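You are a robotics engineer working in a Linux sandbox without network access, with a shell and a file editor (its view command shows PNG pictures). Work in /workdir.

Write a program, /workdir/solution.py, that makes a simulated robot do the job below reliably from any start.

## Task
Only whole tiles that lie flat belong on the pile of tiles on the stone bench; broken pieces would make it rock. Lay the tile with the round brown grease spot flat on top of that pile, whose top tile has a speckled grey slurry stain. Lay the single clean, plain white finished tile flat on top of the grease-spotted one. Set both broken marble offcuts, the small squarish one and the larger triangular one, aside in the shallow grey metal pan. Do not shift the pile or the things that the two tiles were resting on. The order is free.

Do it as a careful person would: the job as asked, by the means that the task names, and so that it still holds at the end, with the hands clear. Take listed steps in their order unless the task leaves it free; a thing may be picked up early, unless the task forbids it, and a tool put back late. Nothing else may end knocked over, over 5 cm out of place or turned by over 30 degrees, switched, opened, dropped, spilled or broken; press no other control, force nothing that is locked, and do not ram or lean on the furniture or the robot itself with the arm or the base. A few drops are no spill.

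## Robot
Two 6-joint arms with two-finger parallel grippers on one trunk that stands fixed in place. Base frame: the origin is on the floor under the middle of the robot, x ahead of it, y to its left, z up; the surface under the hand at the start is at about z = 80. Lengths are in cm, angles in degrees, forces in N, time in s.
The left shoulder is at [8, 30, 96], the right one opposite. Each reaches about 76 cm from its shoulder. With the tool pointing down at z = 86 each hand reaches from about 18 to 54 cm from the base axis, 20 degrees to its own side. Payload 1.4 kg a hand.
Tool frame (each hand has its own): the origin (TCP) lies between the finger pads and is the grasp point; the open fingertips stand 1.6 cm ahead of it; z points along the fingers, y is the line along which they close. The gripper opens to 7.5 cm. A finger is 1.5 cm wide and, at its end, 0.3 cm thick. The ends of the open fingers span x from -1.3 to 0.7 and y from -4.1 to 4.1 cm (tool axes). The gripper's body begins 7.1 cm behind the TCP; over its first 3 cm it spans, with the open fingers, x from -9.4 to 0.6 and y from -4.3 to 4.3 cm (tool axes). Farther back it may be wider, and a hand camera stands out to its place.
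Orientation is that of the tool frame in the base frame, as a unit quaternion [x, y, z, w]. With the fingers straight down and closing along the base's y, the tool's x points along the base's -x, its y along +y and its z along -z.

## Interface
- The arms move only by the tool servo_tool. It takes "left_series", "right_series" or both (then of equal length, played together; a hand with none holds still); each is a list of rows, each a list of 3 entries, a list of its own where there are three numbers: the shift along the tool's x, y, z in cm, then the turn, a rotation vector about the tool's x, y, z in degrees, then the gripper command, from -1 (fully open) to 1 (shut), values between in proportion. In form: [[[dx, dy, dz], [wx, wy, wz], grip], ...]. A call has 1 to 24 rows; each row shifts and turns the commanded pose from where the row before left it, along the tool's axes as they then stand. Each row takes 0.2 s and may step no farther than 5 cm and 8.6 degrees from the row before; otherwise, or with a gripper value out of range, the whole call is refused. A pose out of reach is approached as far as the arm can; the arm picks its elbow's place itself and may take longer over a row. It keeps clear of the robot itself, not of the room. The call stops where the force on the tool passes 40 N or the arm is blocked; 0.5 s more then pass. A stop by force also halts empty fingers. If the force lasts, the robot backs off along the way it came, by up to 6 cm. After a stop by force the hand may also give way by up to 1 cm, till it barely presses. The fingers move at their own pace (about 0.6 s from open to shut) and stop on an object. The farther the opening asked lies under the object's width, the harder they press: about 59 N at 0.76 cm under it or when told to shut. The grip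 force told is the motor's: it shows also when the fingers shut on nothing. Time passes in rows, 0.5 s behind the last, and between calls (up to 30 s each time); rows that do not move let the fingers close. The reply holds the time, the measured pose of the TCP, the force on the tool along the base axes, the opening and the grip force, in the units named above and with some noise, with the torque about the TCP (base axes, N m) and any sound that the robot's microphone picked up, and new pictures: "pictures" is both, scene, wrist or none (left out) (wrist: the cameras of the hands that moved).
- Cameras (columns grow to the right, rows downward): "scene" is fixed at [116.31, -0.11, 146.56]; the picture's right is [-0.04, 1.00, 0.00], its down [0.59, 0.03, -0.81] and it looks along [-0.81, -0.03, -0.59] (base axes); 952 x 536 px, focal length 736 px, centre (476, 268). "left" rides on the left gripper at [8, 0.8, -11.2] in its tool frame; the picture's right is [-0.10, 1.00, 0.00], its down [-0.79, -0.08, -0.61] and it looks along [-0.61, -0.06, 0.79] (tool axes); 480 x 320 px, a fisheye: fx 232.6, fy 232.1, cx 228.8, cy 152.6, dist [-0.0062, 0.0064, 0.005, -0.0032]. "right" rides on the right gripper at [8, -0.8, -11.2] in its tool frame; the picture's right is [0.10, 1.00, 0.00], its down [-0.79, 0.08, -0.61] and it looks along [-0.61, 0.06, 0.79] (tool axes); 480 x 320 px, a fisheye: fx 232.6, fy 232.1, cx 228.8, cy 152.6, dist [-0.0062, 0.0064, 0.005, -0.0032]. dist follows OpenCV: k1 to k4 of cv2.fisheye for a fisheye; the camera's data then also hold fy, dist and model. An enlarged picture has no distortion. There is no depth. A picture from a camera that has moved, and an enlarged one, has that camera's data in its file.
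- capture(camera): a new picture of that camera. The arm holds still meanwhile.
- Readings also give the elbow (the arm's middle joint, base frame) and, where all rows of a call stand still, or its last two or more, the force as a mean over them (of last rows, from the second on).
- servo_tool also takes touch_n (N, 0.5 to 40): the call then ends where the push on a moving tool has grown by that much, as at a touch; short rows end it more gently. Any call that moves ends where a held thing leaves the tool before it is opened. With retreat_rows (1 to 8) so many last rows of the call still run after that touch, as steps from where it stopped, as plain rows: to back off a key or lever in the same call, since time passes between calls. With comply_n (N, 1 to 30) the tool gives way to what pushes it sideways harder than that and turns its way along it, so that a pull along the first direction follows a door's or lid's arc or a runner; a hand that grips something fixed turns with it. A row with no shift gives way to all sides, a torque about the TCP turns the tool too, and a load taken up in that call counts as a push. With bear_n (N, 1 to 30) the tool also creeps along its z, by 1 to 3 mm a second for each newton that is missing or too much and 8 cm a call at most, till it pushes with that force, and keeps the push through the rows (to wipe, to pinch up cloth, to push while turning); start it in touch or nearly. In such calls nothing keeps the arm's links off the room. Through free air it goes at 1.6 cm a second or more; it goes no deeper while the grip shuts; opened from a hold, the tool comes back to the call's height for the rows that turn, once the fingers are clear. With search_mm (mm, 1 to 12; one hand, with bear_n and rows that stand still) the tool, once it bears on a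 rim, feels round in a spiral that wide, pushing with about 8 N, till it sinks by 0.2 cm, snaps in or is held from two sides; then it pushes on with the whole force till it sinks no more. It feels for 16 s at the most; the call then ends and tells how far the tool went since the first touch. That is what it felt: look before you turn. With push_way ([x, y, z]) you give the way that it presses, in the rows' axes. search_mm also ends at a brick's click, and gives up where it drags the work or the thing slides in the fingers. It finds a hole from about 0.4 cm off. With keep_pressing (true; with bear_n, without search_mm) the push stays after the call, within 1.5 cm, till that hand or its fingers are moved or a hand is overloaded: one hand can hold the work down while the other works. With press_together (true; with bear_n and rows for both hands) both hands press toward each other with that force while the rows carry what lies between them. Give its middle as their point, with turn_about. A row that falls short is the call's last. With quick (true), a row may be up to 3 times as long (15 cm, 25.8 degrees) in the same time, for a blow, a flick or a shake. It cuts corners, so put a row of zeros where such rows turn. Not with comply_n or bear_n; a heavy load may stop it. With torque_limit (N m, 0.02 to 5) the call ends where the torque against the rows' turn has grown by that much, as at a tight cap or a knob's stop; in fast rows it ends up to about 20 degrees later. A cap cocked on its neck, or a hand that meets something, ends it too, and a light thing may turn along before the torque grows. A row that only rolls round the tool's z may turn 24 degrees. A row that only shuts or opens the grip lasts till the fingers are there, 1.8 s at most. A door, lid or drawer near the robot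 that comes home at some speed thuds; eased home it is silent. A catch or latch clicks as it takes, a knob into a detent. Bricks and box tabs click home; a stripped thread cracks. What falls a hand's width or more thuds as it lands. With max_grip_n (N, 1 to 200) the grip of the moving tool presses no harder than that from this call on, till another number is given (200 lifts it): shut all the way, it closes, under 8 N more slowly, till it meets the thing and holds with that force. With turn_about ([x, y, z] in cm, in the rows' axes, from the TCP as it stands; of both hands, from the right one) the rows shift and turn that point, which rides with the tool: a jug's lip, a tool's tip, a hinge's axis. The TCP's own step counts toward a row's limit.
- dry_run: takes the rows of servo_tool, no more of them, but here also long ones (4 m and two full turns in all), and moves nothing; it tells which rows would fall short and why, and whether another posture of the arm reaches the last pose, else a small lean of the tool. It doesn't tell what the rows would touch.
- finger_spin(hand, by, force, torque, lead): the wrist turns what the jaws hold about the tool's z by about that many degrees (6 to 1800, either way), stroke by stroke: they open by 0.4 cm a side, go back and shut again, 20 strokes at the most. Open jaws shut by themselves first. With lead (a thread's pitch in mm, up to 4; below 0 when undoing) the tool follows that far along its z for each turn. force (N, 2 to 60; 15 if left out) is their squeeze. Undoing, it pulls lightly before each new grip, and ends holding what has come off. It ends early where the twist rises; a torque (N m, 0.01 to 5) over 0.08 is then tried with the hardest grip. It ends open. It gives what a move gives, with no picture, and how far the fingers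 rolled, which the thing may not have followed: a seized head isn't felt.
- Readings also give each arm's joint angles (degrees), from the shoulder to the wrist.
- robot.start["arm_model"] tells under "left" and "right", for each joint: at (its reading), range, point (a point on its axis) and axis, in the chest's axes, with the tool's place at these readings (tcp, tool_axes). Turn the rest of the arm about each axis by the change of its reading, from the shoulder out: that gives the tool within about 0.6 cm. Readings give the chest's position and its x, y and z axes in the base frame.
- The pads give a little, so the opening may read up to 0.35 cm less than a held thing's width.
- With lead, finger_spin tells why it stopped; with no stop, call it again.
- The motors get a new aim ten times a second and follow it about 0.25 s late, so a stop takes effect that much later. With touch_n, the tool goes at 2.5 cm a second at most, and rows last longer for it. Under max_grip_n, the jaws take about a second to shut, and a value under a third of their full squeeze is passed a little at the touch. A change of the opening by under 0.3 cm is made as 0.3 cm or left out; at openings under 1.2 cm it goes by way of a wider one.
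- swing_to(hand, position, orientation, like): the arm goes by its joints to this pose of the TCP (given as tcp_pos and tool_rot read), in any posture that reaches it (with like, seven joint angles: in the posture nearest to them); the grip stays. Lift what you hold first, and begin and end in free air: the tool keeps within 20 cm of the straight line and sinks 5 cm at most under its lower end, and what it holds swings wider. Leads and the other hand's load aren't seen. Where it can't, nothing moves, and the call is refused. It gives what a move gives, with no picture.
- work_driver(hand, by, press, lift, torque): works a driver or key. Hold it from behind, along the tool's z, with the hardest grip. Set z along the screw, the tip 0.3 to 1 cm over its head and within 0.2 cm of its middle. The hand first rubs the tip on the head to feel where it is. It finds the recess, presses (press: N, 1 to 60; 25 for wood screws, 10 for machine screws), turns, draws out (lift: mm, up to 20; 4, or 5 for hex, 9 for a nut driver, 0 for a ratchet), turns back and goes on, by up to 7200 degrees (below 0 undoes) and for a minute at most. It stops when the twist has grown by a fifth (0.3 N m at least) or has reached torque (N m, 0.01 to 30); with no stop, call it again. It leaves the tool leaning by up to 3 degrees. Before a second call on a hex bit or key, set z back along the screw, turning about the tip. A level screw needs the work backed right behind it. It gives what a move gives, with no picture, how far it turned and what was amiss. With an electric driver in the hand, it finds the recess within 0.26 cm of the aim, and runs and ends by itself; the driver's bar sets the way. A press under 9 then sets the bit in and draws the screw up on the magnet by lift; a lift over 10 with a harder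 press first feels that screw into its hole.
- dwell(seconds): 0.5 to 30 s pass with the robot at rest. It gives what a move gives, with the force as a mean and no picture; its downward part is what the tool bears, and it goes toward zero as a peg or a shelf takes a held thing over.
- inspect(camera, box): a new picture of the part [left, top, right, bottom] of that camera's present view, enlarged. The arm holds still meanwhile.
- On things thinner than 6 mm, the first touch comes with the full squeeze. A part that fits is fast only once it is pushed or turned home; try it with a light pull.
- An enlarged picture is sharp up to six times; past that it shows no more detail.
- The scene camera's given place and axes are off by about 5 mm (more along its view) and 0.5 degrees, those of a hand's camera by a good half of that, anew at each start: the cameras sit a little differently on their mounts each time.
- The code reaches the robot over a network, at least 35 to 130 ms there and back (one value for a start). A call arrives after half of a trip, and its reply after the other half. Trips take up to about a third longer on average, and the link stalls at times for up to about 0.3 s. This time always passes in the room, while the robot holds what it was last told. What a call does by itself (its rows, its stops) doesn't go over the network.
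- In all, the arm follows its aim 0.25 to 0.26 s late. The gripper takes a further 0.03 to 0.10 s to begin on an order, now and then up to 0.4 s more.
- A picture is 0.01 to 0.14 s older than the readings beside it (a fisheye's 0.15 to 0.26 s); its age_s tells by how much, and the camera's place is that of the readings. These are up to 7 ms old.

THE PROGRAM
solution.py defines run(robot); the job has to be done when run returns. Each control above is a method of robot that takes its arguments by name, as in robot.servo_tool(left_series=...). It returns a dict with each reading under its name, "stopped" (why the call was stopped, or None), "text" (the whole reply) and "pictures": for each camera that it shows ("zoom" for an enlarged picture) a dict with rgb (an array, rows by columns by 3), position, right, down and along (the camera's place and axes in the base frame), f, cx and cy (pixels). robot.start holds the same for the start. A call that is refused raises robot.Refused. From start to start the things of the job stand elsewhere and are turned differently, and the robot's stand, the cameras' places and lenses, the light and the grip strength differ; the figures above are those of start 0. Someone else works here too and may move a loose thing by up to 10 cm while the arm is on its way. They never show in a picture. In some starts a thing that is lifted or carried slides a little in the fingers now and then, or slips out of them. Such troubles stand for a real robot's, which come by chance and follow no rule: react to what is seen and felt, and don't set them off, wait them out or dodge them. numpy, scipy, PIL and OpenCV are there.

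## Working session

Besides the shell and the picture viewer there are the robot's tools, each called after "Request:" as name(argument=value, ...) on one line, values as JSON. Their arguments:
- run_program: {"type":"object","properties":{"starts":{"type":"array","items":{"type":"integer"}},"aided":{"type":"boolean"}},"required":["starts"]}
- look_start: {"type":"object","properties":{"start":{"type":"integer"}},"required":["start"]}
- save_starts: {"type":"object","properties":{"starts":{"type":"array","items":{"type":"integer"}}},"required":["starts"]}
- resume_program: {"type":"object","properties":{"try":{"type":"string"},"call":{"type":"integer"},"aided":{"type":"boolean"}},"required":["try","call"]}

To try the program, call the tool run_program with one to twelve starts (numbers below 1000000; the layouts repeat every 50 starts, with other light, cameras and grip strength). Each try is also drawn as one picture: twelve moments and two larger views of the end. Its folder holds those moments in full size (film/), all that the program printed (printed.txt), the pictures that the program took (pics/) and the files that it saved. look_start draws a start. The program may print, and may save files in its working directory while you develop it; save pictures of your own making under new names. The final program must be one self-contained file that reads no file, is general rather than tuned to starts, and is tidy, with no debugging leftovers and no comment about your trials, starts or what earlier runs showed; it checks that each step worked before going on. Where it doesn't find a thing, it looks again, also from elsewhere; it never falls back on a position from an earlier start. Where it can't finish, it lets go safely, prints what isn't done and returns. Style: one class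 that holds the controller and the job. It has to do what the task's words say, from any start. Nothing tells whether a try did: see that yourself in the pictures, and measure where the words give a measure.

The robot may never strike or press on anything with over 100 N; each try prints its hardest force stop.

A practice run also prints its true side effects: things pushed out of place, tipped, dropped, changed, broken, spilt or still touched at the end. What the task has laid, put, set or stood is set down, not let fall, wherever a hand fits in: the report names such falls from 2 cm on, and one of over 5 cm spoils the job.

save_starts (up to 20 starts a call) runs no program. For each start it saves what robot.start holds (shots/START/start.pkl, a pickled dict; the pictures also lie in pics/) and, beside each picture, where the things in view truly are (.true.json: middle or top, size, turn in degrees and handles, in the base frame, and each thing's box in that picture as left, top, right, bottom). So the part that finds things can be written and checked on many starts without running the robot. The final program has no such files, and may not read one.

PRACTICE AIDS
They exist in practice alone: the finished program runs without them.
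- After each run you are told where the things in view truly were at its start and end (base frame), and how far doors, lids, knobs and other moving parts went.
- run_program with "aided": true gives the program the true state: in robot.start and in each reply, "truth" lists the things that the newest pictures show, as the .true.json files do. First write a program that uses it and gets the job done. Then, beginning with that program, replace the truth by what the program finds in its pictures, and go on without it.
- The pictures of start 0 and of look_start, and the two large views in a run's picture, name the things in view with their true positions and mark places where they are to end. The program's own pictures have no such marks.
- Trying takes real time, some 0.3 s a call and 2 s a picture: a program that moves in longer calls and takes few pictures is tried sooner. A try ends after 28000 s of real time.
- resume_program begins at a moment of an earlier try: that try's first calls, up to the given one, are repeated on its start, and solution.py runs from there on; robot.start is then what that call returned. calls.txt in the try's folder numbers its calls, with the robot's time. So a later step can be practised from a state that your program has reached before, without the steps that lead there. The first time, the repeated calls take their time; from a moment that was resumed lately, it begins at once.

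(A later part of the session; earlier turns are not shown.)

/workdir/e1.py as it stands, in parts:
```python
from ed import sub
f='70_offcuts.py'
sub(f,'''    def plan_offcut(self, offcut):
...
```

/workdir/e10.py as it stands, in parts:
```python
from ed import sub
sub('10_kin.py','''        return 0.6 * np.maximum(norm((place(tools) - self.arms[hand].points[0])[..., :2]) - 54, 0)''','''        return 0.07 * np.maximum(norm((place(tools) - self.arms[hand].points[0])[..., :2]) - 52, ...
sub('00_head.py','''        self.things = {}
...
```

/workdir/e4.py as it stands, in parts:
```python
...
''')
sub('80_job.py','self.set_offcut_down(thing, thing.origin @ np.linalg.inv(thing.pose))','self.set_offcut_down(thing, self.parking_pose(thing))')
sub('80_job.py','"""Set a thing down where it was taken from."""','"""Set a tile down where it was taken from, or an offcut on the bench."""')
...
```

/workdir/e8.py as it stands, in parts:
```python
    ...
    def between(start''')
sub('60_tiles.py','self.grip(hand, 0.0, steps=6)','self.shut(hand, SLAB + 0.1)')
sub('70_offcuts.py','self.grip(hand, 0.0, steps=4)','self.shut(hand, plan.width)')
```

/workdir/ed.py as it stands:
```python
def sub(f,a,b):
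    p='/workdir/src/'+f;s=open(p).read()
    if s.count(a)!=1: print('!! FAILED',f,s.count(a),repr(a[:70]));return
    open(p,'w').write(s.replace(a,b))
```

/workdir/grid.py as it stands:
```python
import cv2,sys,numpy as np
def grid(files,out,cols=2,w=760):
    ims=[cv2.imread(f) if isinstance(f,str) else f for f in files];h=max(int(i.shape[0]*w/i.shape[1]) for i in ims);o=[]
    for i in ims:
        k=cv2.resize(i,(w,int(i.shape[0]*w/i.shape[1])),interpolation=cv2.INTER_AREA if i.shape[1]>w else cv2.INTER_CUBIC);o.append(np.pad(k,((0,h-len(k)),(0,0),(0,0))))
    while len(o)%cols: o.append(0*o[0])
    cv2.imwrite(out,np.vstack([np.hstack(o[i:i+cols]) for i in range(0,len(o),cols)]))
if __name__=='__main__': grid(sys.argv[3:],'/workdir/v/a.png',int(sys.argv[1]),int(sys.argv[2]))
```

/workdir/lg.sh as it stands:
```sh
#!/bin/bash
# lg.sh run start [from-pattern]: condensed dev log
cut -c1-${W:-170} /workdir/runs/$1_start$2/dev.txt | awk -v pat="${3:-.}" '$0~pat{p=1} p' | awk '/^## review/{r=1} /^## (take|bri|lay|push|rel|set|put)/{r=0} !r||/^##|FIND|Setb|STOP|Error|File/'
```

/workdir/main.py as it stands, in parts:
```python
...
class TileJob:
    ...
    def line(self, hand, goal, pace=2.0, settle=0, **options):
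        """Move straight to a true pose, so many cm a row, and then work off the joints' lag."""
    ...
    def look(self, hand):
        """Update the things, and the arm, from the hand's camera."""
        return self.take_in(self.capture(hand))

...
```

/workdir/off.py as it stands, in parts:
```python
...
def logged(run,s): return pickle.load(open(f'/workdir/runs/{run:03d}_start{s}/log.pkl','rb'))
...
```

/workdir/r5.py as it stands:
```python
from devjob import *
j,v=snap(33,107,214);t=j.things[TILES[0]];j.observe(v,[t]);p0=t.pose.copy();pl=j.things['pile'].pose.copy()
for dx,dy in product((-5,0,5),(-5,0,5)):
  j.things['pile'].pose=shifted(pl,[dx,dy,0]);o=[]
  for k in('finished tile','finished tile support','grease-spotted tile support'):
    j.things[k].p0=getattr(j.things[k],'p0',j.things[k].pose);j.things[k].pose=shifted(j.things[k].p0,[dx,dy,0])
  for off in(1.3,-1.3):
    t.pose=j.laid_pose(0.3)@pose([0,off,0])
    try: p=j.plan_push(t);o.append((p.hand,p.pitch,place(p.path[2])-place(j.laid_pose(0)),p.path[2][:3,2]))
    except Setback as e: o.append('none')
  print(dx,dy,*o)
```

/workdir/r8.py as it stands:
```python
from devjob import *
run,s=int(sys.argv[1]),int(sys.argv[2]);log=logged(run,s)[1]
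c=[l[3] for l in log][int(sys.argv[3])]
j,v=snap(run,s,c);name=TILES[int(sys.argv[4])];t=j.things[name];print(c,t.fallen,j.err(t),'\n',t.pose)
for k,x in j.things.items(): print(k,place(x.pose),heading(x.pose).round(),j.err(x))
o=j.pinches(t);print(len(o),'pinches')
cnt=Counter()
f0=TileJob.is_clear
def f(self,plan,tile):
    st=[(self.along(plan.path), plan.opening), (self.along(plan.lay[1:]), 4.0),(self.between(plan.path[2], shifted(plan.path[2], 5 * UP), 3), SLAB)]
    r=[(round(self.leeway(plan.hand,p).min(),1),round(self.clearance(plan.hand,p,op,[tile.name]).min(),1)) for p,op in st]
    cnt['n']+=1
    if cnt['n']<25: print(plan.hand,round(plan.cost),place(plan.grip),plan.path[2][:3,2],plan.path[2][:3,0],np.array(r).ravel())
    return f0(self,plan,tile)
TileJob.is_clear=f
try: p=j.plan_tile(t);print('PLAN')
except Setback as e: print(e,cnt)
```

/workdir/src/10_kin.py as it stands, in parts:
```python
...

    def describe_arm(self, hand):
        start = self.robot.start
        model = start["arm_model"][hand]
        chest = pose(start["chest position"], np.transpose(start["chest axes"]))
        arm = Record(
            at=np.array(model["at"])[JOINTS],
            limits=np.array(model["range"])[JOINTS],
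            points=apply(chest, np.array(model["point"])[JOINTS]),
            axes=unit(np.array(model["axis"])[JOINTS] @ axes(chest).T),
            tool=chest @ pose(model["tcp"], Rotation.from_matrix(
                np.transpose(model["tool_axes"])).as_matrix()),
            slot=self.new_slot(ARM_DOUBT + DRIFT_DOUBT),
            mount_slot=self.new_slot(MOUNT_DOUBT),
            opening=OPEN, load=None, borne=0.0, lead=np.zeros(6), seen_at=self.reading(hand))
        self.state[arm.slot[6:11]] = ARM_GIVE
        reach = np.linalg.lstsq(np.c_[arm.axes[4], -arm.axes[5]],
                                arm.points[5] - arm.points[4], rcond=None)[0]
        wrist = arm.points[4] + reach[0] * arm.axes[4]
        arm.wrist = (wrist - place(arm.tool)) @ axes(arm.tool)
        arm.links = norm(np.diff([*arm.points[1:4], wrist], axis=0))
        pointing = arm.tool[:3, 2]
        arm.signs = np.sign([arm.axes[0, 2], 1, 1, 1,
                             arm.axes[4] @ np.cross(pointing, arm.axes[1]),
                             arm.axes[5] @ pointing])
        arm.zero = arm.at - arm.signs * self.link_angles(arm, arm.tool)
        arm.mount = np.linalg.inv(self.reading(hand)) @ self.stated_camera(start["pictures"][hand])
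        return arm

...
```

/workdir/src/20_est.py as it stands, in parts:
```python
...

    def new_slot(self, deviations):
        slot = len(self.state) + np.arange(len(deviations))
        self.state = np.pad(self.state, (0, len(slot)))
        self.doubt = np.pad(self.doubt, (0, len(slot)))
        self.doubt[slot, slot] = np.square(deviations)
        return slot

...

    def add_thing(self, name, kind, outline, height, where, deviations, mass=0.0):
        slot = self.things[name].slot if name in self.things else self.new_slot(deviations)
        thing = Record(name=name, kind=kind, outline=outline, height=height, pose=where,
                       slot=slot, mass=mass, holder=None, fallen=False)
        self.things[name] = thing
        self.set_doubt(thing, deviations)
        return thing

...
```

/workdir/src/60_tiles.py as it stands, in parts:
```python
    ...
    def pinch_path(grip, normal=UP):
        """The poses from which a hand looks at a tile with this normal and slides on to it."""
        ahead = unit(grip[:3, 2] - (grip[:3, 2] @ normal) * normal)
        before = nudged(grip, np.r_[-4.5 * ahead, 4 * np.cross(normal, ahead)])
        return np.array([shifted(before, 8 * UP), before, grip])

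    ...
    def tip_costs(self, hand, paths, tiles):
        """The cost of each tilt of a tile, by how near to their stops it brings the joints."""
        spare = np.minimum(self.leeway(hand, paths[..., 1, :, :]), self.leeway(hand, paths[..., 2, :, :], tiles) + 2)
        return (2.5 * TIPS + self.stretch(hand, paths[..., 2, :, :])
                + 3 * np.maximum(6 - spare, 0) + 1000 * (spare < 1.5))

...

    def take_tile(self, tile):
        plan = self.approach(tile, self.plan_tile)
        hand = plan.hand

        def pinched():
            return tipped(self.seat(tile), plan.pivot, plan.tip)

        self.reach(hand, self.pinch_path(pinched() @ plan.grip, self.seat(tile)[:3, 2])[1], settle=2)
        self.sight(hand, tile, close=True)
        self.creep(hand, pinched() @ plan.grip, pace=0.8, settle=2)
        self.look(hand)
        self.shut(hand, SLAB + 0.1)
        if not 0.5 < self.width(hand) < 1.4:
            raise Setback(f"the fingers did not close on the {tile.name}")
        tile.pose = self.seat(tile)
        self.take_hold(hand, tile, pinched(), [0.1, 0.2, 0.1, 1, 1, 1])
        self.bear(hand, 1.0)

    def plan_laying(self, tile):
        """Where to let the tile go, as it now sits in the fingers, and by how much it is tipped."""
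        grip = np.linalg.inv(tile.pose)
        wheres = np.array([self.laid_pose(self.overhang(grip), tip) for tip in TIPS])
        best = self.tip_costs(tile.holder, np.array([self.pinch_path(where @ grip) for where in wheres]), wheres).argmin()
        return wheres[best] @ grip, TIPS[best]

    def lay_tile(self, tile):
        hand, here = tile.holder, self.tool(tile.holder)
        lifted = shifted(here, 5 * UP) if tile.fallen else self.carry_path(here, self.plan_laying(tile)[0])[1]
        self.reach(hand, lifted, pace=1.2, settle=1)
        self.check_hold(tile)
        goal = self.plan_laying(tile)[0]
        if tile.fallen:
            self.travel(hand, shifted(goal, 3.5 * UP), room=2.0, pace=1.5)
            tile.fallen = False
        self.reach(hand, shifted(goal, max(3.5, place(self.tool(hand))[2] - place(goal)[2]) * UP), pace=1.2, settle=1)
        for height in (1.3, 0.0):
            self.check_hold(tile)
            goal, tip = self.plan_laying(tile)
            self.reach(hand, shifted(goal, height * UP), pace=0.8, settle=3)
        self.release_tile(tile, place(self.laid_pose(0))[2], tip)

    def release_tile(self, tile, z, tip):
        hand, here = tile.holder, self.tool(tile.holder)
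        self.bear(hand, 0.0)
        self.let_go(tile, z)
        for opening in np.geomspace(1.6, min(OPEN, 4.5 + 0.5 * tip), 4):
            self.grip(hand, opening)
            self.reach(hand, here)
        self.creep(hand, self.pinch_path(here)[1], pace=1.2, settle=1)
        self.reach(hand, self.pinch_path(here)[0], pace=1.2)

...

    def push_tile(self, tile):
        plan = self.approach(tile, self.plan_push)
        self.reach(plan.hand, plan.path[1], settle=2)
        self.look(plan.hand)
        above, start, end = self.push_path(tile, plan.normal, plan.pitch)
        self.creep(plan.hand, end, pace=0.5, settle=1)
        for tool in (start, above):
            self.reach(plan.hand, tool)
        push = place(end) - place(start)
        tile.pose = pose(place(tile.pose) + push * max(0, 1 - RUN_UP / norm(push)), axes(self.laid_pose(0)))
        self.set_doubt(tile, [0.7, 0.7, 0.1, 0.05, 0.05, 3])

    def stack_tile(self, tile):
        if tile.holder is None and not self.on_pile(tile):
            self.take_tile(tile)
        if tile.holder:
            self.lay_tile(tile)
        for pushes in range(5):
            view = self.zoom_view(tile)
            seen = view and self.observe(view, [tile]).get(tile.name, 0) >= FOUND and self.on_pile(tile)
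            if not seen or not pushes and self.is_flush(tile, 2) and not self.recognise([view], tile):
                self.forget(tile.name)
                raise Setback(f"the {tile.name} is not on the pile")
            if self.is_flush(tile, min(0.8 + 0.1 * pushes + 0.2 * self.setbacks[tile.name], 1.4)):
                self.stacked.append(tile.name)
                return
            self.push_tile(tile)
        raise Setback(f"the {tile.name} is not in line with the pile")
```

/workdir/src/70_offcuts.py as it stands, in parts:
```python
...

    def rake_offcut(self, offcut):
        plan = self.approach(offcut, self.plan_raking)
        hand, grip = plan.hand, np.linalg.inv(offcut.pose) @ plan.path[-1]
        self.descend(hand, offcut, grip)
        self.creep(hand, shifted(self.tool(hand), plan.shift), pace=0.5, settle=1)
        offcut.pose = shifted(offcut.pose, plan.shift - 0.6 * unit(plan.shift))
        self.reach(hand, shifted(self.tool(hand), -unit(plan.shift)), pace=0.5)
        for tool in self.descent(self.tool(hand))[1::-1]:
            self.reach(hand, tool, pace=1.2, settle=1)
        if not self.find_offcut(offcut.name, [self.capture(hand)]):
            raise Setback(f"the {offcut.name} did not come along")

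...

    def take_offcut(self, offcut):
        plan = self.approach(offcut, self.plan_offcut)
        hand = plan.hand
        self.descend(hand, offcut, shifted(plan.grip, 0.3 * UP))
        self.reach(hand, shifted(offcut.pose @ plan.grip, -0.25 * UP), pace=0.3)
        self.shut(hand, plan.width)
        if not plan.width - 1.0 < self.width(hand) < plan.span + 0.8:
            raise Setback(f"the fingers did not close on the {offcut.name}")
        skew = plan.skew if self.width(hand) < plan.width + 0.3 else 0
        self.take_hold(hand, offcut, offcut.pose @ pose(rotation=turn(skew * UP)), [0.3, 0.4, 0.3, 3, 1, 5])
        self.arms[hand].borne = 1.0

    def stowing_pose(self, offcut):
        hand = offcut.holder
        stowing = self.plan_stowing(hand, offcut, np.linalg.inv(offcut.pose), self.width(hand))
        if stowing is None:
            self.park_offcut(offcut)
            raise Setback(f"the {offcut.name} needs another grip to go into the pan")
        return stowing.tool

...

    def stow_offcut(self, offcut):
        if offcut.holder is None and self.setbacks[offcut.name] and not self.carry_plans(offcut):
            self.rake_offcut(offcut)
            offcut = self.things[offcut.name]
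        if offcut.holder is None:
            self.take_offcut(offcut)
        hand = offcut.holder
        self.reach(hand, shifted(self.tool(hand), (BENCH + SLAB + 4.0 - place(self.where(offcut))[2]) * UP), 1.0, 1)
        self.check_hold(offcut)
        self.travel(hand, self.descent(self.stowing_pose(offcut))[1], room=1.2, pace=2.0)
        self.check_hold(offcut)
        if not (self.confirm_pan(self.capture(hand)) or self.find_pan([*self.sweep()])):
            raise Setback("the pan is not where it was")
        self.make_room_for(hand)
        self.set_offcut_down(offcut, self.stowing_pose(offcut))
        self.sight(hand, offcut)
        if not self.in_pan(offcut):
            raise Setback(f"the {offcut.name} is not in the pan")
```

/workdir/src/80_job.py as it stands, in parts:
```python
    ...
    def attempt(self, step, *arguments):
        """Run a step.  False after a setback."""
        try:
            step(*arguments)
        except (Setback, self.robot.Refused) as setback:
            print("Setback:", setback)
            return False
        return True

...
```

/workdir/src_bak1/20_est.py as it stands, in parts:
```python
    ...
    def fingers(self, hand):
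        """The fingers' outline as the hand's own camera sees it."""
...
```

```bash
cd /workdir && python - <<'EOF'
from ed import sub
sub('60_tiles.py','''        best = self.tip_costs(tile.holder, np.array([self.pinch_path(where @ grip) for where in wheres]), wheres).argmin()
''','''        paths = np.array([self.pinch_path(where @ grip) for where in wheres])
        best = self.tip_costs(tile.holder, paths, wheres).argmin()
''')
for f,head,doc in [
 ('10_kin.py','    def describe_arm(self, hand):\n','An arm\'s geometry and its camera\'s mount, with room in the filter for their errors.'),
 ('10_kin.py','    def new_slot(self, deviations):\n','Make room in the filter for more unknowns.  Gives their indices.'),
 ('20_est.py','    def add_thing(self, name, kind, outline, height, where, deviations, mass=0.0):\n','Note a thing as a prism under the outline; its kind tells how its edges look.'),
 ('60_tiles.py','    def take_tile(self, tile):\n','Slide the fingers on to a tile, pinch it and take up its weight.'),
 ('60_tiles.py','    def lay_tile(self, tile):\n','Carry a tile over the pile and lower it, checking at each stage how it sits in the fingers.'),
 ('60_tiles.py','    def release_tile(self, tile, z, tip):\n','Hand a tile\'s weight over, open the fingers little by little and draw them out.'),
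 ('60_tiles.py','    def push_tile(self, tile):\n','Push a tile once towards its place on the pile.'),
 ('60_tiles.py','    def stack_tile(self, tile):\n','Lay a tile on the pile, and push it until a picture shows it in line.'),
 ('70_offcuts.py','    def rake_offcut(self, offcut):\n','Slide an offcut out of a place where the jaws cannot get round it.'),
 ('70_offcuts.py','    def take_offcut(self, offcut):\n','Come down over an offcut and shut the fingers on it.'),
 ('70_offcuts.py','    def stowing_pose(self, offcut):\n','Where to let a held offcut go in the pan; if there is no such place, it is put aside.'),
 ('70_offcuts.py','    def stow_offcut(self, offcut):\n','Take an offcut to the pan, set it down there and see that it lies inside.'),
 ]: sub(f,head,head+'        """'+doc+'"""\n')
sub('80_job.py','''        """Run a step.  False after a setback."""''','''        """Run a step.  False after a setback, a refused call or a calculation that has no result."""''')
sub('80_job.py','(Setback, self.robot.Refused)','(Setback, self.robot.Refused, ValueError)')
EOF
./build.sh; cp devsol.py solution.py; timeout 100 python r5.py | tail -2; df -h . | tail -1
```

```text
!! FAILED 10_kin.py 0 '    def new_slot(self, deviations):\n'
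5 0 ('left', 44, array([-0.1 ,  7.55, -0.52]), array([ 0.72, -0.01, -0.69])) ('right', 40, array([-0.21, -7.55, -0.62]), array([ 0.77, -0.01, -0.64]))
5 5 ('left', 48, array([-0.13,  7.55, -0.42]), array([ 0.67, -0.01, -0.74])) none
/dev/vda        252G  5.4G   76G   7% /
```

Request:
run_program(starts=[151,152,153,155,158,159,161,164], aided=true)

```text
start 151: the program ran to its end; ended at 331 s after 270 calls; force stops 0; side effects: none; picture: runs/039_start151/film.png
truly, at the start (base frame, cm): grease-spotted tile middle [63.5, -10.2, 87.5], turned 90.0 degrees; slurry-stained tile middle [64.0, 10.0, 90.5], turned 90.0 degrees; finished tile middle [61.4, 32.5, 93.0], turned 90.0 degrees; marble offcut middle [50.1, 19.8, 80.5], turned -63.0 degrees; settling pan middle [47.0, -4.0, 81.1], turned 180.0 degrees; marble offcut middle [48.0, -19.4, 80.5], turned -163.0 degrees; spare polishing wheel middle [61.5, 32.9, 86.2], turned 90.0 degrees; drying rack middle [64.0, -15.0, 83.5], turned 90.0 degrees; raw tile middle [64.0, 10.0, 88.5], turned 90.0 degrees; raw tile middle [64.0, 10.0, 89.5], turned 90.0 degrees; raw tile middle [64.0, 10.0, 87.5], turned 90.0 degrees; raw tile middle [64.0, 10.0, 84.5], turned 90.0 degrees; raw tile middle [64.0, 10.0, 83.5], turned 90.0 degrees; raw tile middle [64.0, 10.0, 82.5], turned 90.0 degrees; raw tile middle [64.0, 10.0, 81.5], turned 90.0 degrees; raw tile middle [64.0, 10.0, 80.5], turned 90.0 degrees
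truly, at the end (base frame, cm): grease-spotted tile middle [63.6, 9.9, 91.4], turned 89.0 degrees; slurry-stained tile middle [64.2, 10.0, 90.4], turned 90.0 degrees; finished tile middle [63.1, 9.4, 92.4], turned 89.0 degrees; marble offcut middle [48.4, -0.4, 80.9], turned -108.0 degrees; settling pan middle [47.0, -4.0, 81.1], turned -180.0 degrees; marble offcut middle [45.2, -6.0, 80.9], turned 139.0 degrees; spare polishing wheel middle [61.5, 32.9, 86.3], turned 90.0 degrees
Done.
END calls 270 t=331 cpu 56

start 152: the program ran to its end; ended at 523 s after 384 calls; force stops 0; side effects: none; picture: runs/039_start152/film.png
truly, at the start (base frame, cm): grease-spotted tile middle [58.5, -15.2, 87.5], turned 90.0 degrees; slurry-stained tile middle [59.0, 5.0, 90.5], turned 90.0 degrees; finished tile middle [56.4, 27.5, 93.0], turned 90.0 degrees; marble offcut middle [44.8, 13.4, 80.5], turned -140.0 degrees; settling pan middle [42.0, -9.0, 81.1], turned 180.0 degrees; marble offcut middle [40.4, -32.7, 80.5], turned -31.0 degrees; spare polishing wheel middle [56.5, 27.9, 86.2], turned 90.0 degrees; drying rack middle [59.0, -20.0, 83.5], turned 90.0 degrees; raw tile middle [59.0, 5.0, 89.5], turned 90.0 degrees; raw tile middle [59.0, 5.0, 88.5], turned 90.0 degrees; raw tile middle [59.0, 5.0, 87.5], turned 90.0 degrees; raw tile middle [59.0, 5.0, 84.5], turned 90.0 degrees; raw tile middle [59.0, 5.0, 83.5], turned 90.0 degrees; raw tile middle [59.0, 5.0, 82.5], turned 90.0 degrees; raw tile middle [59.0, 5.0, 81.5], turned 90.0 degrees; raw tile middle [60.5, 5.0, 86.5], turned 90.0 degrees
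truly, at the end (base frame, cm): grease-spotted tile middle [59.0, 5.2, 91.4], turned 90.0 degrees; slurry-stained tile middle [59.2, 5.0, 90.4], turned 90.0 degrees; finished tile middle [58.5, 5.2, 92.4], turned 90.0 degrees; marble offcut middle [41.6, -5.8, 80.9], turned 169.0 degrees; settling pan middle [42.0, -9.0, 81.1], turned -180.0 degrees; marble offcut middle [40.8, -11.2, 80.9], turned 29.0 degrees; spare polishing wheel middle [56.5, 27.9, 86.3], turned 90.0 degrees; drying rack middle [59.0, -20.0, 83.5], turned 90.0 degrees
Setback: the pile and the two tiles were not all found
Setback: the small offcut is not where it was
Done.
END calls 384 t=523 cpu 139

start 153: the program ran to its end; ended at 597 s after 476 calls; force stops 0; side effects: none; picture: runs/039_start153/film.png
truly, at the start (base frame, cm): grease-spotted tile middle [53.5, -15.2, 87.5], turned 90.0 degrees; slurry-stained tile middle [54.0, 5.0, 90.5], turned 90.0 degrees; finished tile middle [51.4, 27.5, 93.0], turned 90.0 degrees; marble offcut middle [38.2, 12.5, 80.5], turned -141.0 degrees; settling pan middle [35.4, -8.1, 81.1], turned 166.0 degrees; marble offcut middle [35.8, -33.5, 80.5], turned 49.0 degrees; drying rack middle [54.0, -20.0, 83.5], turned 90.0 degrees; spare polishing wheel middle [51.5, 27.9, 86.2], turned 90.0 degrees; batch card middle [63.0, -53.0, 80.1], turned -90.0 degrees; raw tile middle [54.0, 5.0, 88.5], turned 90.0 degrees; raw tile middle [54.0, 5.0, 89.5], turned 90.0 degrees; raw tile middle [54.0, 5.0, 87.5], turned 90.0 degrees; raw tile middle [54.0, 5.0, 84.5], turned 90.0 degrees; raw tile middle [54.0, 5.0, 83.5], turned 90.0 degrees; raw tile middle [54.0, 5.0, 82.5], turned 90.0 degrees; raw tile middle [54.0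, 5.0, 81.5], turned 90.0 degrees
truly, at the end (base frame, cm): grease-spotted tile middle [53.9, 5.3, 91.4], turned 91.0 degrees; slurry-stained tile middle [54.2, 5.0, 90.4], turned 90.0 degrees; finished tile middle [53.4, 5.4, 92.4], turned 91.0 degrees; marble offcut middle [37.6, -4.4, 80.9], turned -106.0 degrees; settling pan middle [35.4, -8.1, 81.1], turned 166.0 degrees; marble offcut middle [33.9, -9.8, 80.9], turned 134.0 degrees; spare polishing wheel middle [51.5, 27.9, 86.3], turned 90.0 degrees; drying rack middle [54.0, -20.0, 83.5], turned 90.0 degrees; batch card middle [63.0, -53.0, 80.1], turned -90.0 degrees; green belt button middle [63.0, 69.0, 88.2], slid to -0.0 (shut 0.0, open 0.5); rubber stamp middle [64.0, -64.0, 83.9], turned -90.0 degrees
truly, parts that move: green belt button slides from 0 (shut) to 5 (open) mm: -0 at the start, -0 to -0 on the way, -0 at the end
Setback: the pan is not where it was
Setback: the small offcut needs another grip to go into the pan
   STOPPED 236 stopped in row 2 (left hand): the held thing left the tool; the commanded pose is now the measured one
Setback: the pan is not where it was
   STOPPED 379 stopped in row 5 (left hand): the held thing left the tool; the commanded pose is now the measured one
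Setback: the left hand was stopped: stopped in row 5 (left hand): the held thing left the tool; the commanded pose is now the measured one
Done.
END calls 476 t=597 cpu 118

start 155: the program ran to its end; ended at 326 s after 268 calls; force stops 0; side effects: none; picture: runs/039_start155/film.png
truly, at the start (base frame, cm): grease-spotted tile middle [58.5, -10.2, 87.5], turned 90.0 degrees; slurry-stained tile middle [59.0, 10.0, 90.5], turned 90.0 degrees; finished tile middle [56.4, 32.5, 93.0], turned 90.0 degrees; marble offcut middle [41.1, 16.8, 80.5], turned -154.0 degrees; settling pan middle [42.0, -4.0, 81.1], turned 180.0 degrees; marble offcut middle [43.2, -29.8, 80.5], turned 39.0 degrees; spare polishing wheel middle [56.5, 32.9, 86.2], turned 90.0 degrees; drying rack middle [59.0, -15.0, 83.5], turned 90.0 degrees; raw tile middle [59.0, 10.0, 88.5], turned 90.0 degrees; raw tile middle [59.0, 10.0, 89.5], turned 90.0 degrees; raw tile middle [59.0, 10.0, 87.5], turned 90.0 degrees; raw tile middle [59.0, 10.0, 84.5], turned 90.0 degrees; raw tile middle [59.0, 10.0, 83.5], turned 90.0 degrees; raw tile middle [59.0, 10.0, 82.5], turned 90.0 degrees; raw tile middle [59.0, 10.0, 81.5], turned 90.0 degrees; raw tile middle [60.5, 10.0, 86.5], turned 90.0 degrees
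truly, at the end (base frame, cm): grease-spotted tile middle [58.9, 10.0, 91.4], turned 90.0 degrees; slurry-stained tile middle [59.2, 10.0, 90.4], turned 90.0 degrees; finished tile middle [58.5, 10.1, 92.4], turned 90.0 degrees; marble offcut middle [39.5, -0.1, 80.9], turned 126.0 degrees; settling pan middle [42.0, -4.0, 81.1], turned -180.0 degrees; marble offcut middle [41.9, -4.7, 80.9], turned 87.0 degrees; spare polishing wheel middle [56.5, 32.9, 86.3], turned 90.0 degrees; batch card middle [68.0, -48.0, 80.1], turned -90.0 degrees
truly, parts that move: bench scale tare button slides from 0 (shut) to 2 (open) mm: -0 at the start, -0 to -0 on the way, -0 at the end
Done.
END calls 268 t=326 cpu 56

start 158: the program ran to its end; ended at 396 s after 312 calls; force stops 0; side effects: none; picture: runs/039_start158/film.png
truly, at the start (base frame, cm): grease-spotted tile middle [53.5, -15.2, 87.5], turned 90.0 degrees; slurry-stained tile middle [54.0, 5.0, 90.5], turned 90.0 degrees; finished tile middle [51.4, 27.5, 93.0], turned 90.0 degrees; marble offcut middle [33.4, 9.1, 80.5], turned -152.0 degrees; settling pan middle [36.0, -20.3, 81.1], turned 168.0 degrees; marble offcut middle [38.1, -38.8, 80.5], turned -89.0 degrees; drying rack middle [54.0, -20.0, 83.5], turned 90.0 degrees; spare polishing wheel middle [51.5, 27.9, 86.2], turned 90.0 degrees; batch card middle [63.0, -53.0, 80.1], turned -90.0 degrees; raw tile middle [54.0, 5.0, 88.5], turned 90.0 degrees; raw tile middle [54.0, 5.0, 89.5], turned 90.0 degrees; raw tile middle [54.0, 5.0, 87.5], turned 90.0 degrees; raw tile middle [54.0, 5.0, 84.5], turned 90.0 degrees; raw tile middle [54.0, 5.0, 83.5], turned 90.0 degrees; raw tile middle [54.0, 5.0, 82.5], turned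 90.0 degrees; raw tile middle [54.0, 5.0, 81.5], turned 90.0 degrees
truly, at the end (base frame, cm): grease-spotted tile middle [53.5, 5.3, 91.4], turned 91.0 degrees; slurry-stained tile middle [54.2, 5.0, 90.4], turned 90.0 degrees; finished tile middle [53.1, 5.5, 92.4], turned 90.0 degrees; marble offcut middle [34.0, -16.5, 80.9], turned -177.0 degrees; settling pan middle [36.0, -20.4, 81.1], turned 168.0 degrees; marble offcut middle [35.6, -21.9, 80.9], turned 78.0 degrees; spare polishing wheel middle [51.5, 27.9, 86.3], turned 90.0 degrees; drying rack middle [54.0, -20.0, 83.5], turned 90.0 degrees; batch card middle [63.0, -53.0, 80.1], turned -90.0 degrees; rubber stamp middle [64.0, -64.0, 83.9], turned -90.0 degrees; green belt button middle [63.0, 69.0, 88.2], slid to -0.0 (shut 0.0, open 0.5)
truly, parts that move: green belt button slides from 0 (shut) to 5 (open) mm: -0 at the start, -0 to -0 on the way, -0 at the end; bench scale tare button slides from 0 (shut) to 2 (open) mm: -0 at the start, -0 to -0 on the way, -0 at the end
Setback: the triangular offcut is not where it was
Done.
END calls 312 t=396 cpu 69

start 159: the program ran to its end; ended at 462 s after 358 calls; force stops 0; side effects: tile seal was dropped, not set down; grease-spotted tile was let fall 5 cm into its place; picture: runs/039_start159/film.png
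truly, at the start (base frame, cm): grease-spotted tile middle [53.5, -10.2, 87.5], turned 90.0 degrees; slurry-stained tile middle [54.0, 10.0, 90.5], turned 90.0 degrees; finished tile middle [51.4, 32.5, 93.0], turned 90.0 degrees; marble offcut middle [32.1, 21.6, 80.5], turned -42.0 degrees; settling pan middle [34.3, -3.8, 81.1], turned 176.0 degrees; marble offcut middle [38.9, -24.9, 80.5], turned -141.0 degrees; spare polishing wheel middle [51.5, 32.9, 86.2], turned 90.0 degrees; drying rack middle [54.0, -15.0, 83.5], turned 90.0 degrees; batch card middle [63.0, -48.0, 80.1], turned -90.0 degrees; raw tile middle [54.0, 10.0, 88.5], turned 90.0 degrees; raw tile middle [54.0, 10.0, 89.5], turned 90.0 degrees; raw tile middle [54.0, 10.0, 87.5], turned 90.0 degrees; raw tile middle [54.0, 10.0, 84.5], turned 90.0 degrees; raw tile middle [54.0, 10.0, 83.5], turned 90.0 degrees; raw tile middle [54.0, 10.0, 82.5], turned 90.0 degrees; raw tile middle [54.0, 10.0, 81.5], turned 90.0 degrees
truly, at the end (base frame, cm): grease-spotted tile middle [53.1, -0.2, 84.8], turned -91.0 degrees; slurry-stained tile middle [54.0, 10.2, 90.5], turned 89.0 degrees; finished tile middle [51.4, 32.5, 93.0], turned 90.0 degrees; marble offcut middle [36.5, -1.0, 80.9], turned -134.0 degrees; settling pan middle [34.3, -3.8, 81.1], turned 176.0 degrees; marble offcut middle [32.5, -5.9, 80.9], turned 134.0 degrees; spare polishing wheel middle [51.5, 32.9, 86.2], turned 90.0 degrees; batch card middle [63.0, -48.0, 80.1], turned -90.0 degrees; drying rack middle [54.0, -15.0, 83.5], turned 90.0 degrees; raw tile middle [54.0, 10.6, 89.5], turned 89.0 degrees; raw tile middle [54.0, 10.2, 88.5], turned 89.0 degrees; raw tile middle [54.0, 10.0, 87.5], turned 90.0 degrees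; raw tile middle [54.0, 10.0, 84.5], turned 90.0 degrees; raw tile middle [55.5, 10.0, 86.5], turned 90.0 degrees; raw tile middle [55.5, 10.0, 85.5], turned 90.0 degrees; raw tile middle [54.0, 10.0, 83.5], turned 90.0 degrees
truly, parts that move: green belt button slides from 0 (shut) to 5 (open) mm: -0 at the start, -0 to -0 on the way, -0 at the end
   STOPPED 150 stopped in row 5 (right hand): the held thing left the tool; the commanded pose is now the measured one
Setback: the right hand was stopped: stopped in row 5 (right hand): the held thing left the tool; the commanded pose is now the measured one
Setback: no way to pinch the grease-spotted tile
Setback: no way to pinch the grease-spotted tile
Setback: no way to pinch the grease-spotted tile
Setback: no way to pinch the grease-spotted tile
Setback: no way to pinch the grease-spotted tile
Setback: no way to pinch the grease-spotted tile
Setback: no way to pinch the grease-spotted tile
Not done: grease-spotted tile, finished tile
END calls 358 t=462 cpu 120

start 161: the program ran to its end; ended at 437 s after 351 calls; force stops 0; side effects: none; picture: runs/039_start161/film.png
truly, at the start (base frame, cm): grease-spotted tile middle [58.5, -15.2, 87.5], turned 90.0 degrees; slurry-stained tile middle [59.0, 5.0, 90.5], turned 90.0 degrees; finished tile middle [56.4, 27.5, 93.0], turned 90.0 degrees; marble offcut middle [37.0, 6.3, 80.5], turned 37.0 degrees; settling pan middle [41.6, -6.9, 81.1], turned 0.0 degrees; marble offcut middle [42.5, -30.6, 80.5], turned -23.0 degrees; drying rack middle [59.0, -20.0, 83.5], turned 90.0 degrees; spare polishing wheel middle [56.5, 27.9, 86.2], turned 90.0 degrees; batch card middle [68.0, -53.0, 80.1], turned -90.0 degrees; raw tile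 middle [59.0, 5.0, 88.5], turned 90.0 degrees; raw tile middle [59.0, 5.0, 89.5], turned 90.0 degrees; raw tile middle [59.0, 5.0, 87.5], turned 90.0 degrees; raw tile middle [59.0, 5.0, 84.5], turned 90.0 degrees; raw tile middle [59.0, 5.0, 83.5], turned 90.0 degrees; raw tile middle [59.0, 5.0, 82.5], turned 90.0 degrees; raw tile middle [59.0, 5.0, 81.5], turned 90.0 degrees
truly, at the end (base frame, cm): grease-spotted tile middle [59.0, 5.2, 91.4], turned 90.0 degrees; slurry-stained tile middle [59.3, 5.0, 90.4], turned 90.0 degrees; finished tile middle [58.2, 5.1, 92.4], turned 90.0 degrees; marble offcut middle [38.9, -4.0, 80.9], turned 27.0 degrees; settling pan middle [41.6, -7.0, 81.1], turned 0.0 degrees; marble offcut middle [42.2, -9.3, 80.9], turned -25.0 degrees; spare polishing wheel middle [56.5, 27.9, 86.3], turned 90.0 degrees; drying rack middle [59.0, -20.0, 83.5], turned 90.0 degrees; batch card middle [68.0, -53.0, 80.1], turned -90.0 degrees
   STOPPED 56 stopped in row 8 (right hand): the held thing left the tool; the commanded pose is now the measured one
Setback: the right hand was stopped: stopped in row 8 (right hand): the held thing left the tool; the commanded pose is now the measured one
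Done.
END calls 351 t=437 cpu 68

start 164: the program ran to its end; ended at 384 s after 315 calls; force stops 0; side effects: none; picture: runs/039_start164/film.png
truly, at the start (base frame, cm): grease-spotted tile middle [58.5, -15.2, 87.5], turned 90.0 degrees; slurry-stained tile middle [59.0, 5.0, 90.5], turned 90.0 degrees; finished tile middle [56.4, 27.5, 93.0], turned 90.0 degrees; marble offcut middle [51.2, 15.4, 80.5], turned 156.0 degrees; settling pan middle [42.8, -7.2, 81.1], turned 0.0 degrees; marble offcut middle [37.9, -36.8, 80.5], turned -163.0 degrees; drying rack middle [59.0, -20.0, 83.5], turned 90.0 degrees; spare polishing wheel middle [56.5, 27.9, 86.2], turned 90.0 degrees; batch card middle [68.0, -53.0, 80.1], turned -90.0 degrees; raw tile middle [59.0, 5.0, 88.5], turned 90.0 degrees; raw tile middle [59.0, 5.0, 89.5], turned 90.0 degrees; raw tile middle [59.0, 5.0, 87.5], turned 90.0 degrees; raw tile middle [59.0, 5.0, 84.5], turned 90.0 degrees; raw tile middle [59.0, 5.0, 83.5], turned 90.0 degrees; raw tile middle [59.0, 5.0, 82.5], turned 90.0 degrees; raw tile middle [59.0, 5.0, 81.5], turned 90.0 degrees
truly, at the end (base frame, cm): grease-spotted tile middle [59.0, 4.9, 91.5], turned 91.0 degrees; slurry-stained tile middle [59.2, 5.0, 90.5], turned 90.0 degrees; finished tile middle [58.1, 4.7, 92.4], turned 90.0 degrees; marble offcut middle [44.6, -3.7, 80.9], turned -145.0 degrees; settling pan middle [42.8, -7.2, 81.1], turned 0.0 degrees; marble offcut middle [40.9, -9.0, 80.9], turned 137.0 degrees; spare polishing wheel middle [56.5, 27.9, 86.3], turned 90.0 degrees; drying rack middle [59.0, -20.0, 83.5], turned 90.0 degrees; batch card middle [68.0, -53.0, 80.1], turned -90.0 degrees
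Setback: no way to take the small offcut to the pan
   STOPPED 122 stopped in row 2 (right hand): the held thing left the tool; the commanded pose is now the measured one
Done.
END calls 315 t=384 cpu 68
```

View /workdir/runs/039_start159/film.png

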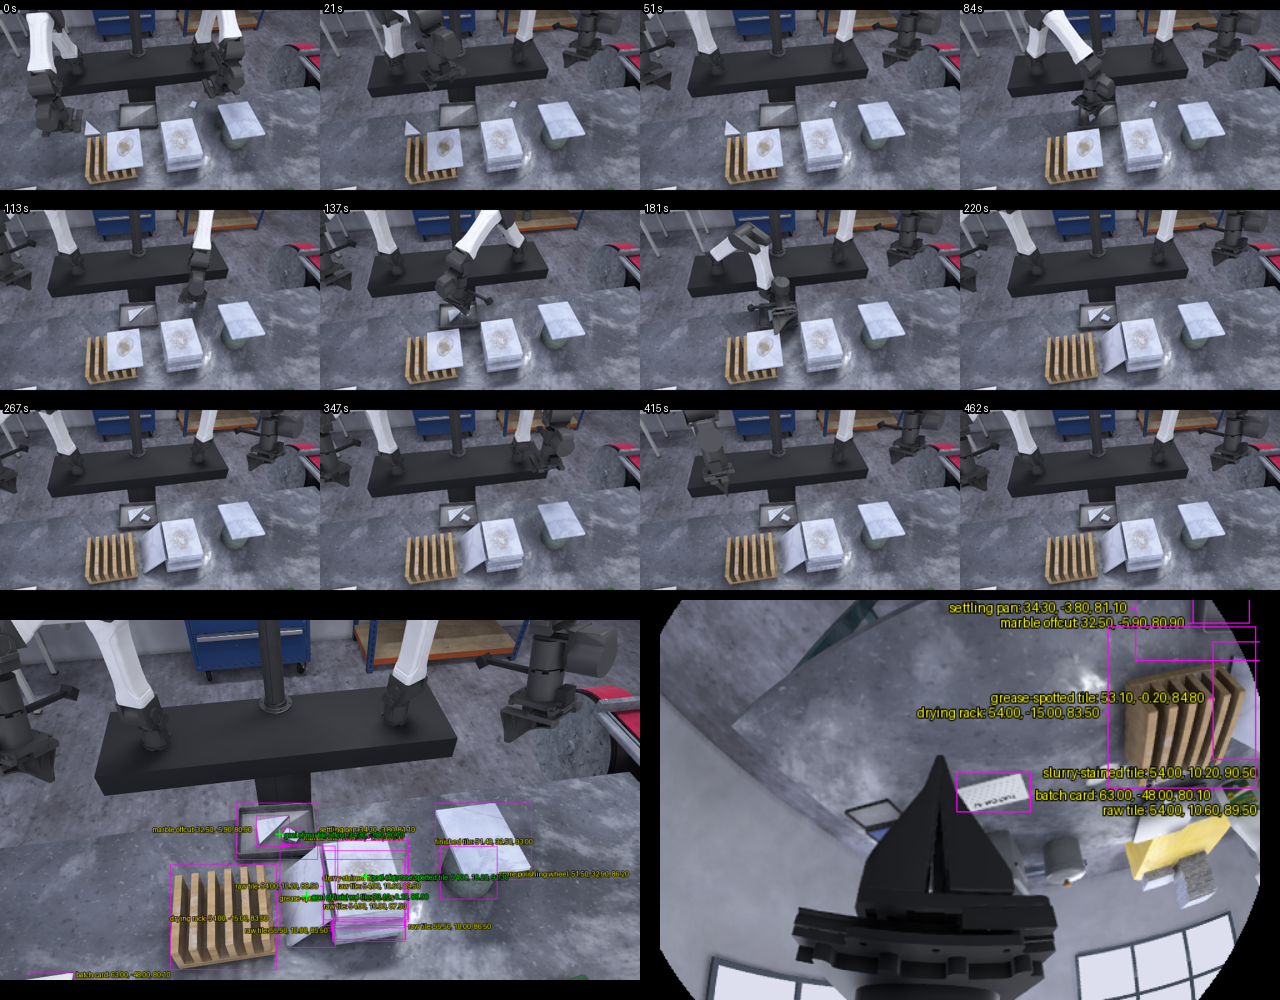

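```bash
cd /workdir && W=150 ./lg.sh 039 159 '## take_tile' | grep -v "^ obs.*\(rack\|wheel\|tria\|smal\)" | head -32;  timeout 200 python r8.py 39 159 -1 0
```

```text
## take_tile 126 t=152 ['grease-spotted tile']
 reach left call 128 [ 30.  44. 102.] miss [ 0.03 -0.04 -0.14 -0.1   0.12  0.1 ] F [-5.9, -2.8, -3.9] w 3.96
 reach right call 130 [42.45 -5.97 95.92] miss [-0.05 -0.01  0.03  0.03 -0.37  0.15] F [-1.2, -1.0, -0.3] w 4.3
 obs 131 r d0.4 grea 0.74 [-0.16 -0.32 -0.19]/0.3 | pile 1.00 [-0.26 -0.19 -0.24]/0.2
 reach right call 133 [42.45 -5.97 87.92] miss [ 0.02  0.   -0.08  0.06  0.1   0.05] F [0.5, 2.0, 1.5] w 4.3
 obs 134 r d0.1 grea 0.92 [-0.16 -0.31 -0.19]/0.3
 reach right call 135 [43.93 -6.   87.84] miss [-0.02  0.04  0.04  0.3   0.05 -0.26] F [-2.4, -3.0, 3.6] w 4.3
 reach right call 136 [45.44 -5.98 87.88] miss [ 0.03 -0.02  0.07 -0.01 -0.06 -0.2 ] F [-2.6, -3.1, 2.3] w 4.3
 reach right call 137 [46.95 -5.95 87.92] miss [ 0.02 -0.08  0.02  0.14 -0.17  0.07] F [-1.7, -1.5, 4.5] w 4.3
 obs 138 r d0.0 grea 0.92 [-0.16 -0.31 -0.19]/0.3
 grip right call 143 1.1 -> 1.12 0.6 moved [-0.03  0.03 -0.61 -1.15  1.14  0.26] F [-1.4, 0.1, 1.3]
 grip right call 144 0.0 -> 0.98 51.0 moved [ 0.06  0.01  0.33  0.58 -0.79  0.21] F [-2.3, -0.3, 1.5]
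 bear right call 145 1.0 moved [ 0.02  0.08  0.12  0.34 -0.37 -0.18] F [-1.2, -2.0, -2.0] 51.0
## lay_tile 145 t=184 ['grease-spotted tile']
 reach right call 147 [47.01 -5.92 94.52] miss [-0.07  0.09 -0.09  0.22  0.13  0.17] F [4.2, 3.2, -8.1] w 0.98
 obs 148 s  grea 1.00 [ 0.26 -0.31  0.09]/0.1 tilt 4.5/2
 obs 149 r d0.0 grea 0.31 [ 0.29 -0.37  0.07]/0.1 tilt 4.5/2
   STOPPED 150 stopped in row 5 (right hand): the held thing left the tool; the commanded pose is now the measured one
Setback: the right hand was stopped: stopped in row 5 (right hand): the held thing left the tool; the commanded pose is now the measured one
## review 151 t=190 []
FIND pan 178 9 True [-0.05 -0.7   0.  ]/1.0
FIND slab 178 4 0.258 [52.55 -0.57 84.97] [ 0.03  0.77 -0.64]
FIND grease-spotted tile 178 9 True [-0.56 -0.75  0.49]/0.9 tilt 50.5/132
## bring 178 t=220 ['grease-spotted tile']
## take_tile 178 t=220 ['grease-spotted tile']
 reach left call 180 [40.51  1.78 96.01] miss [-0.14  0.06  0.02 -0.12 -0.04 -0.  ] F [3.5, -6.1, 0.6] w 4.66
 obs 181 l d0.4 fini 0.89 [-0.53 -0.14 -0.15]/0.2 | pile 0.93 [-0.36 -0.39 -0.26]/1.1 | grea 0.66 [-0.4  -0.59  0.28]/-0.8 tilt 49.0/132
Setback: no way to pinch the grease-spotted tile
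## review 182 t=242 []
FIND pan 207 9 True [-1.05 -0.2   0.  ]/1.0
## bring 207 t=266 ['grease-spotted tile']
## take_tile 207 t=266 ['grease-spotted tile']
357 True [-0.44 -0.22  0.15]/2.3 tilt 49.0/132 
 [[ 1.   -0.04 -0.01 52.66]
 [ 0.02  0.66 -0.75 -0.8 ]
 [ 0.04  0.75  0.66 85.28]
 [ 0.    0.    0.    1.  ]]
grease-spotted tile support [ 53.72 -15.75  86.82] 0.0 [-0.28 -0.75 -0.01]/0.2
finished tile support [50.95 32.68 92.15] 0.0 [-0.55 -0.22 -0.12]/0.4
finished tile [50.84 32.32 93.32] 0.0 [-0.56 -0.18 -0.18]/0.4
pile [53.61  9.86 90.72] -0.0 [-0.39 -0.34 -0.28]/0.8
pan [34.5 -4.5 82.2] 84.0 [ 0.2 -0.7  0. ]/-2.0
triangular offcut [32.72 -5.99 81.25] 134.0 [ 0.22 -0.09 -0.15]/0.2
small offcut [35.86 -1.36 81.22] -134.0 [-0.64 -0.36 -0.18]/0.4
grease-spotted tile [52.66 -0.8  85.28] 1.0 [-0.44 -0.22  0.15]/2.3 tilt 49.0/132
8 pinches
right 90 [-7.6  1.8 -0.5] [ 0.99 -0.09 -0.1 ] [-0.13 -0.65 -0.75] [14.5 -1.9  2.1  0.8 15.7 -0.2]
left 90 [-7.6  0.8 -0.5] [ 0.95 -0.2  -0.22] [-0.3  -0.62 -0.72] [18.6 -2.  10.8  1.4 22.3 -0.4]
right 92 [-8.   2.4 -0.5] [1.   0.02 0.04] [ 0.04 -0.66 -0.75] [ 6.8 -2.8  7.   0.7  9.3 -1.3]
left 107 [-7.6  0.4 -0.5] [ 0.89 -0.31 -0.35] [-0.46 -0.58 -0.67] [30.8 -0.6 13.4  1.4 34.7  0.8]
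left 115 [-8.   0.8 -0.5] [ 0.95 -0.2  -0.22] [-0.3  -0.62 -0.72] [18.2 -2.  10.9  1.4 22.  -0.4]
right 116 [-8.   1.4 -0.5] [ 0.99 -0.09 -0.1 ] [-0.13 -0.65 -0.75] [14.3 -2.2  2.2  0.8 15.5 -0.5]
left 130 [-8.   0.8 -0.5] [ 0.89 -0.31 -0.35] [-0.46 -0.58 -0.67] [30.9 -0.5 13.3  1.5 34.8  1. ]
no way to pinch the grease-spotted tile Counter({'n': 7})
```

```bash
cd /workdir && grep "^ obs\|FIND\|Setb" runs/039_start152/dev.txt | awk '{k=$2; if(k!=p){printf "\n%s %s:",$2,$3}; p=k; printf " %s", ($3=="s")?$5:$6}' | head -42; echo; grep -B3 "pan is not" runs/039_start153/dev.txt | cut -c1-120; grep "FIND.*pan" runs/039_start153/dev.txt
```

```text
29 l: 0.71 0.68 0.75 1.00 0.89 0.02 0.84 0.85 0.09 0.93 0.64 0.95 0.42 0.32 1.00 0.46 0.25 0.70 0.54 0.33 1.00 0.29 0.96 0.26 0.47
58 l: 0.75 0.78 0.75 1.00 0.49 0.07 0.81 0.89 0.15 0.97 0.59 0.94 0.14 0.34 1.00 0.50 0.22 0.67 0.20 0.35 1.00 0.36 0.96 0.03 0.46 0.81 0.96 0.77 0.73 0.97 0.75 0.99 0.82 0.84 1.00 0.21 0.98 0.45 0.39 1.00 0.42 0.26 0.98 0.99 0.99 1.00 0.67 0.94 0.75 0.97
the pile: two
85 l: 0.78 0.70 0.71 1.00 0.45 0.07 0.84 0.73 0.09 0.97 0.36 0.94 0.17 0.33 1.00 0.33 0.23 0.69 0.53 0.41 0.99 0.14 0.95 0.03 0.45
114 l: 0.74 0.80 0.71 1.00 0.73 0.70 1.00 0.50 0.88 1.00 1.00 0.94 0.99 1.00 1.00 0.98 0.67 0.60 0.95 0.97 1.00 0.95 0.97 0.75 0.90 1.00 0.93 0.96 1.00 0.97 0.97 0.92 0.88 1.00 1.00 0.98 1.00 1.00 1.00 0.98 1.00 1.00 1.00 0.99 1.00 1.00 0.95 0.97 0.75
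117 s: 1.00 1.00 0.97
pan 117: [-0.75
triangular offcut: True
small offcut: True
118 s: 0.80
119 s: 0.82
122 r: 0.71 0.77 1.00
125 r: 0.77 0.92 1.00
129 r: 0.72 0.81 1.00
132 r: 0.89 0.73 0.98
142 r: 0.74 0.70 1.00
145 r: 0.95 0.92 0.93 1.00 1.00
confirm pan: [-0.95
160 r: 0.97 0.95 1.00 0.87
165 l: 0.95 1.00 0.83 0.97
168 l: 0.54 1.00 0.78 0.00
169 s: 0.00
the small: not
173 l: 0.93 0.77 0.80 0.74
176 l: 1.00 0.89 1.00 0.72 0.03
179 l: 1.00 1.00 0.03
182 r: 0.99 0.91 1.00 0.08
185 r: 1.00 0.77 0.76 0.10
188 r: 1.00 0.86 0.97 0.74 0.12
191 r: 1.00 0.89 0.74
192 s: 0.93 0.86 0.69 0.96 0.07
pan 192: [-0.75
small offcut: True
195 r: 0.74 0.89 0.79
199 r: 0.90 0.90 0.98
203 r: 0.89 0.10 1.00
215 s: 1.00
216 r: 0.84 0.64 0.95 0.44
219 s: 1.00
220 r: 0.58 0.58 1.00
224 s: 1.00

 reach left call 67 [ 34.  30. 101.] miss [-0.14 -0.11 -0.03 -0.45  0.35 -0.24] F [1.0, -0.2, 1.2] w 7.49
 reach left call 70 [ 30.  44. 102.] miss [-0.09 -0.01  0.05 -0.08  0.16  0.07] F [-0.6, -1.6, -1.9] w 7.49
FIND pan 72 5 False False
Setback: the pan is not where it was
--
 reach right call 316 [ 36.98 -31.73 101.  ] miss [ 0.09 -0.07 -0.1  -0.03  0.14 -0.05] F [4.1, -0.3, 1.7] w 7.49
 reach right call 319 [ 32.88 -43.1  102.  ] miss [-0.03  0.01 -0.11  0.13  0.42  0.04] F [-2.1, 0.8, -1.5] w 7.49
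FIND pan 321 3 False False
Setback: the pan is not where it was
FIND pan 32 9 True [-0.15  0.1   0.  ]/-1.0
FIND confirm pan 59 False [-0.15  0.1   0.  ]/-1.0
FIND pan 72 5 False False
FIND confirm pan 79 True [ 0.45 -0.5   0.  ]/0.5
FIND confirm pan 115 True [-1.15 -0.1   0.  ]/0.5
FIND pan 154 9 True [-0.65 -0.4   0.  ]/-1.0
FIND confirm pan 314 False [-0.65 -0.4   0.  ]/-1.0
FIND pan 321 3 False False
FIND pan 360 9 True [ 0.6 -0.9  0. ]/2.0
FIND pan 407 9 True [-0.15  0.35  0.  ]/2.0
FIND confirm pan 433 True [ 0.05 -0.65  0.  ]/3.5
FIND pan 475 9 True [ 0.35 -0.9   0.  ]/2.0
```

```bash
cd /workdir && cat > r9.py <<'EOF'
from devjob import *
from grid import grid
st,log=logged(39,152)
ims=[r['pictures']['zoom' if c=='inspect' else a['camera']]['rgb'][:,:,::-1] for c,a,r,n,d in log[:9]]
grid([ims[i] for i in(0,1,2,4,5,8)],'v/a.png',3,440)
EOF
timeout 100 python r9.py
```

```text
(no output)
```

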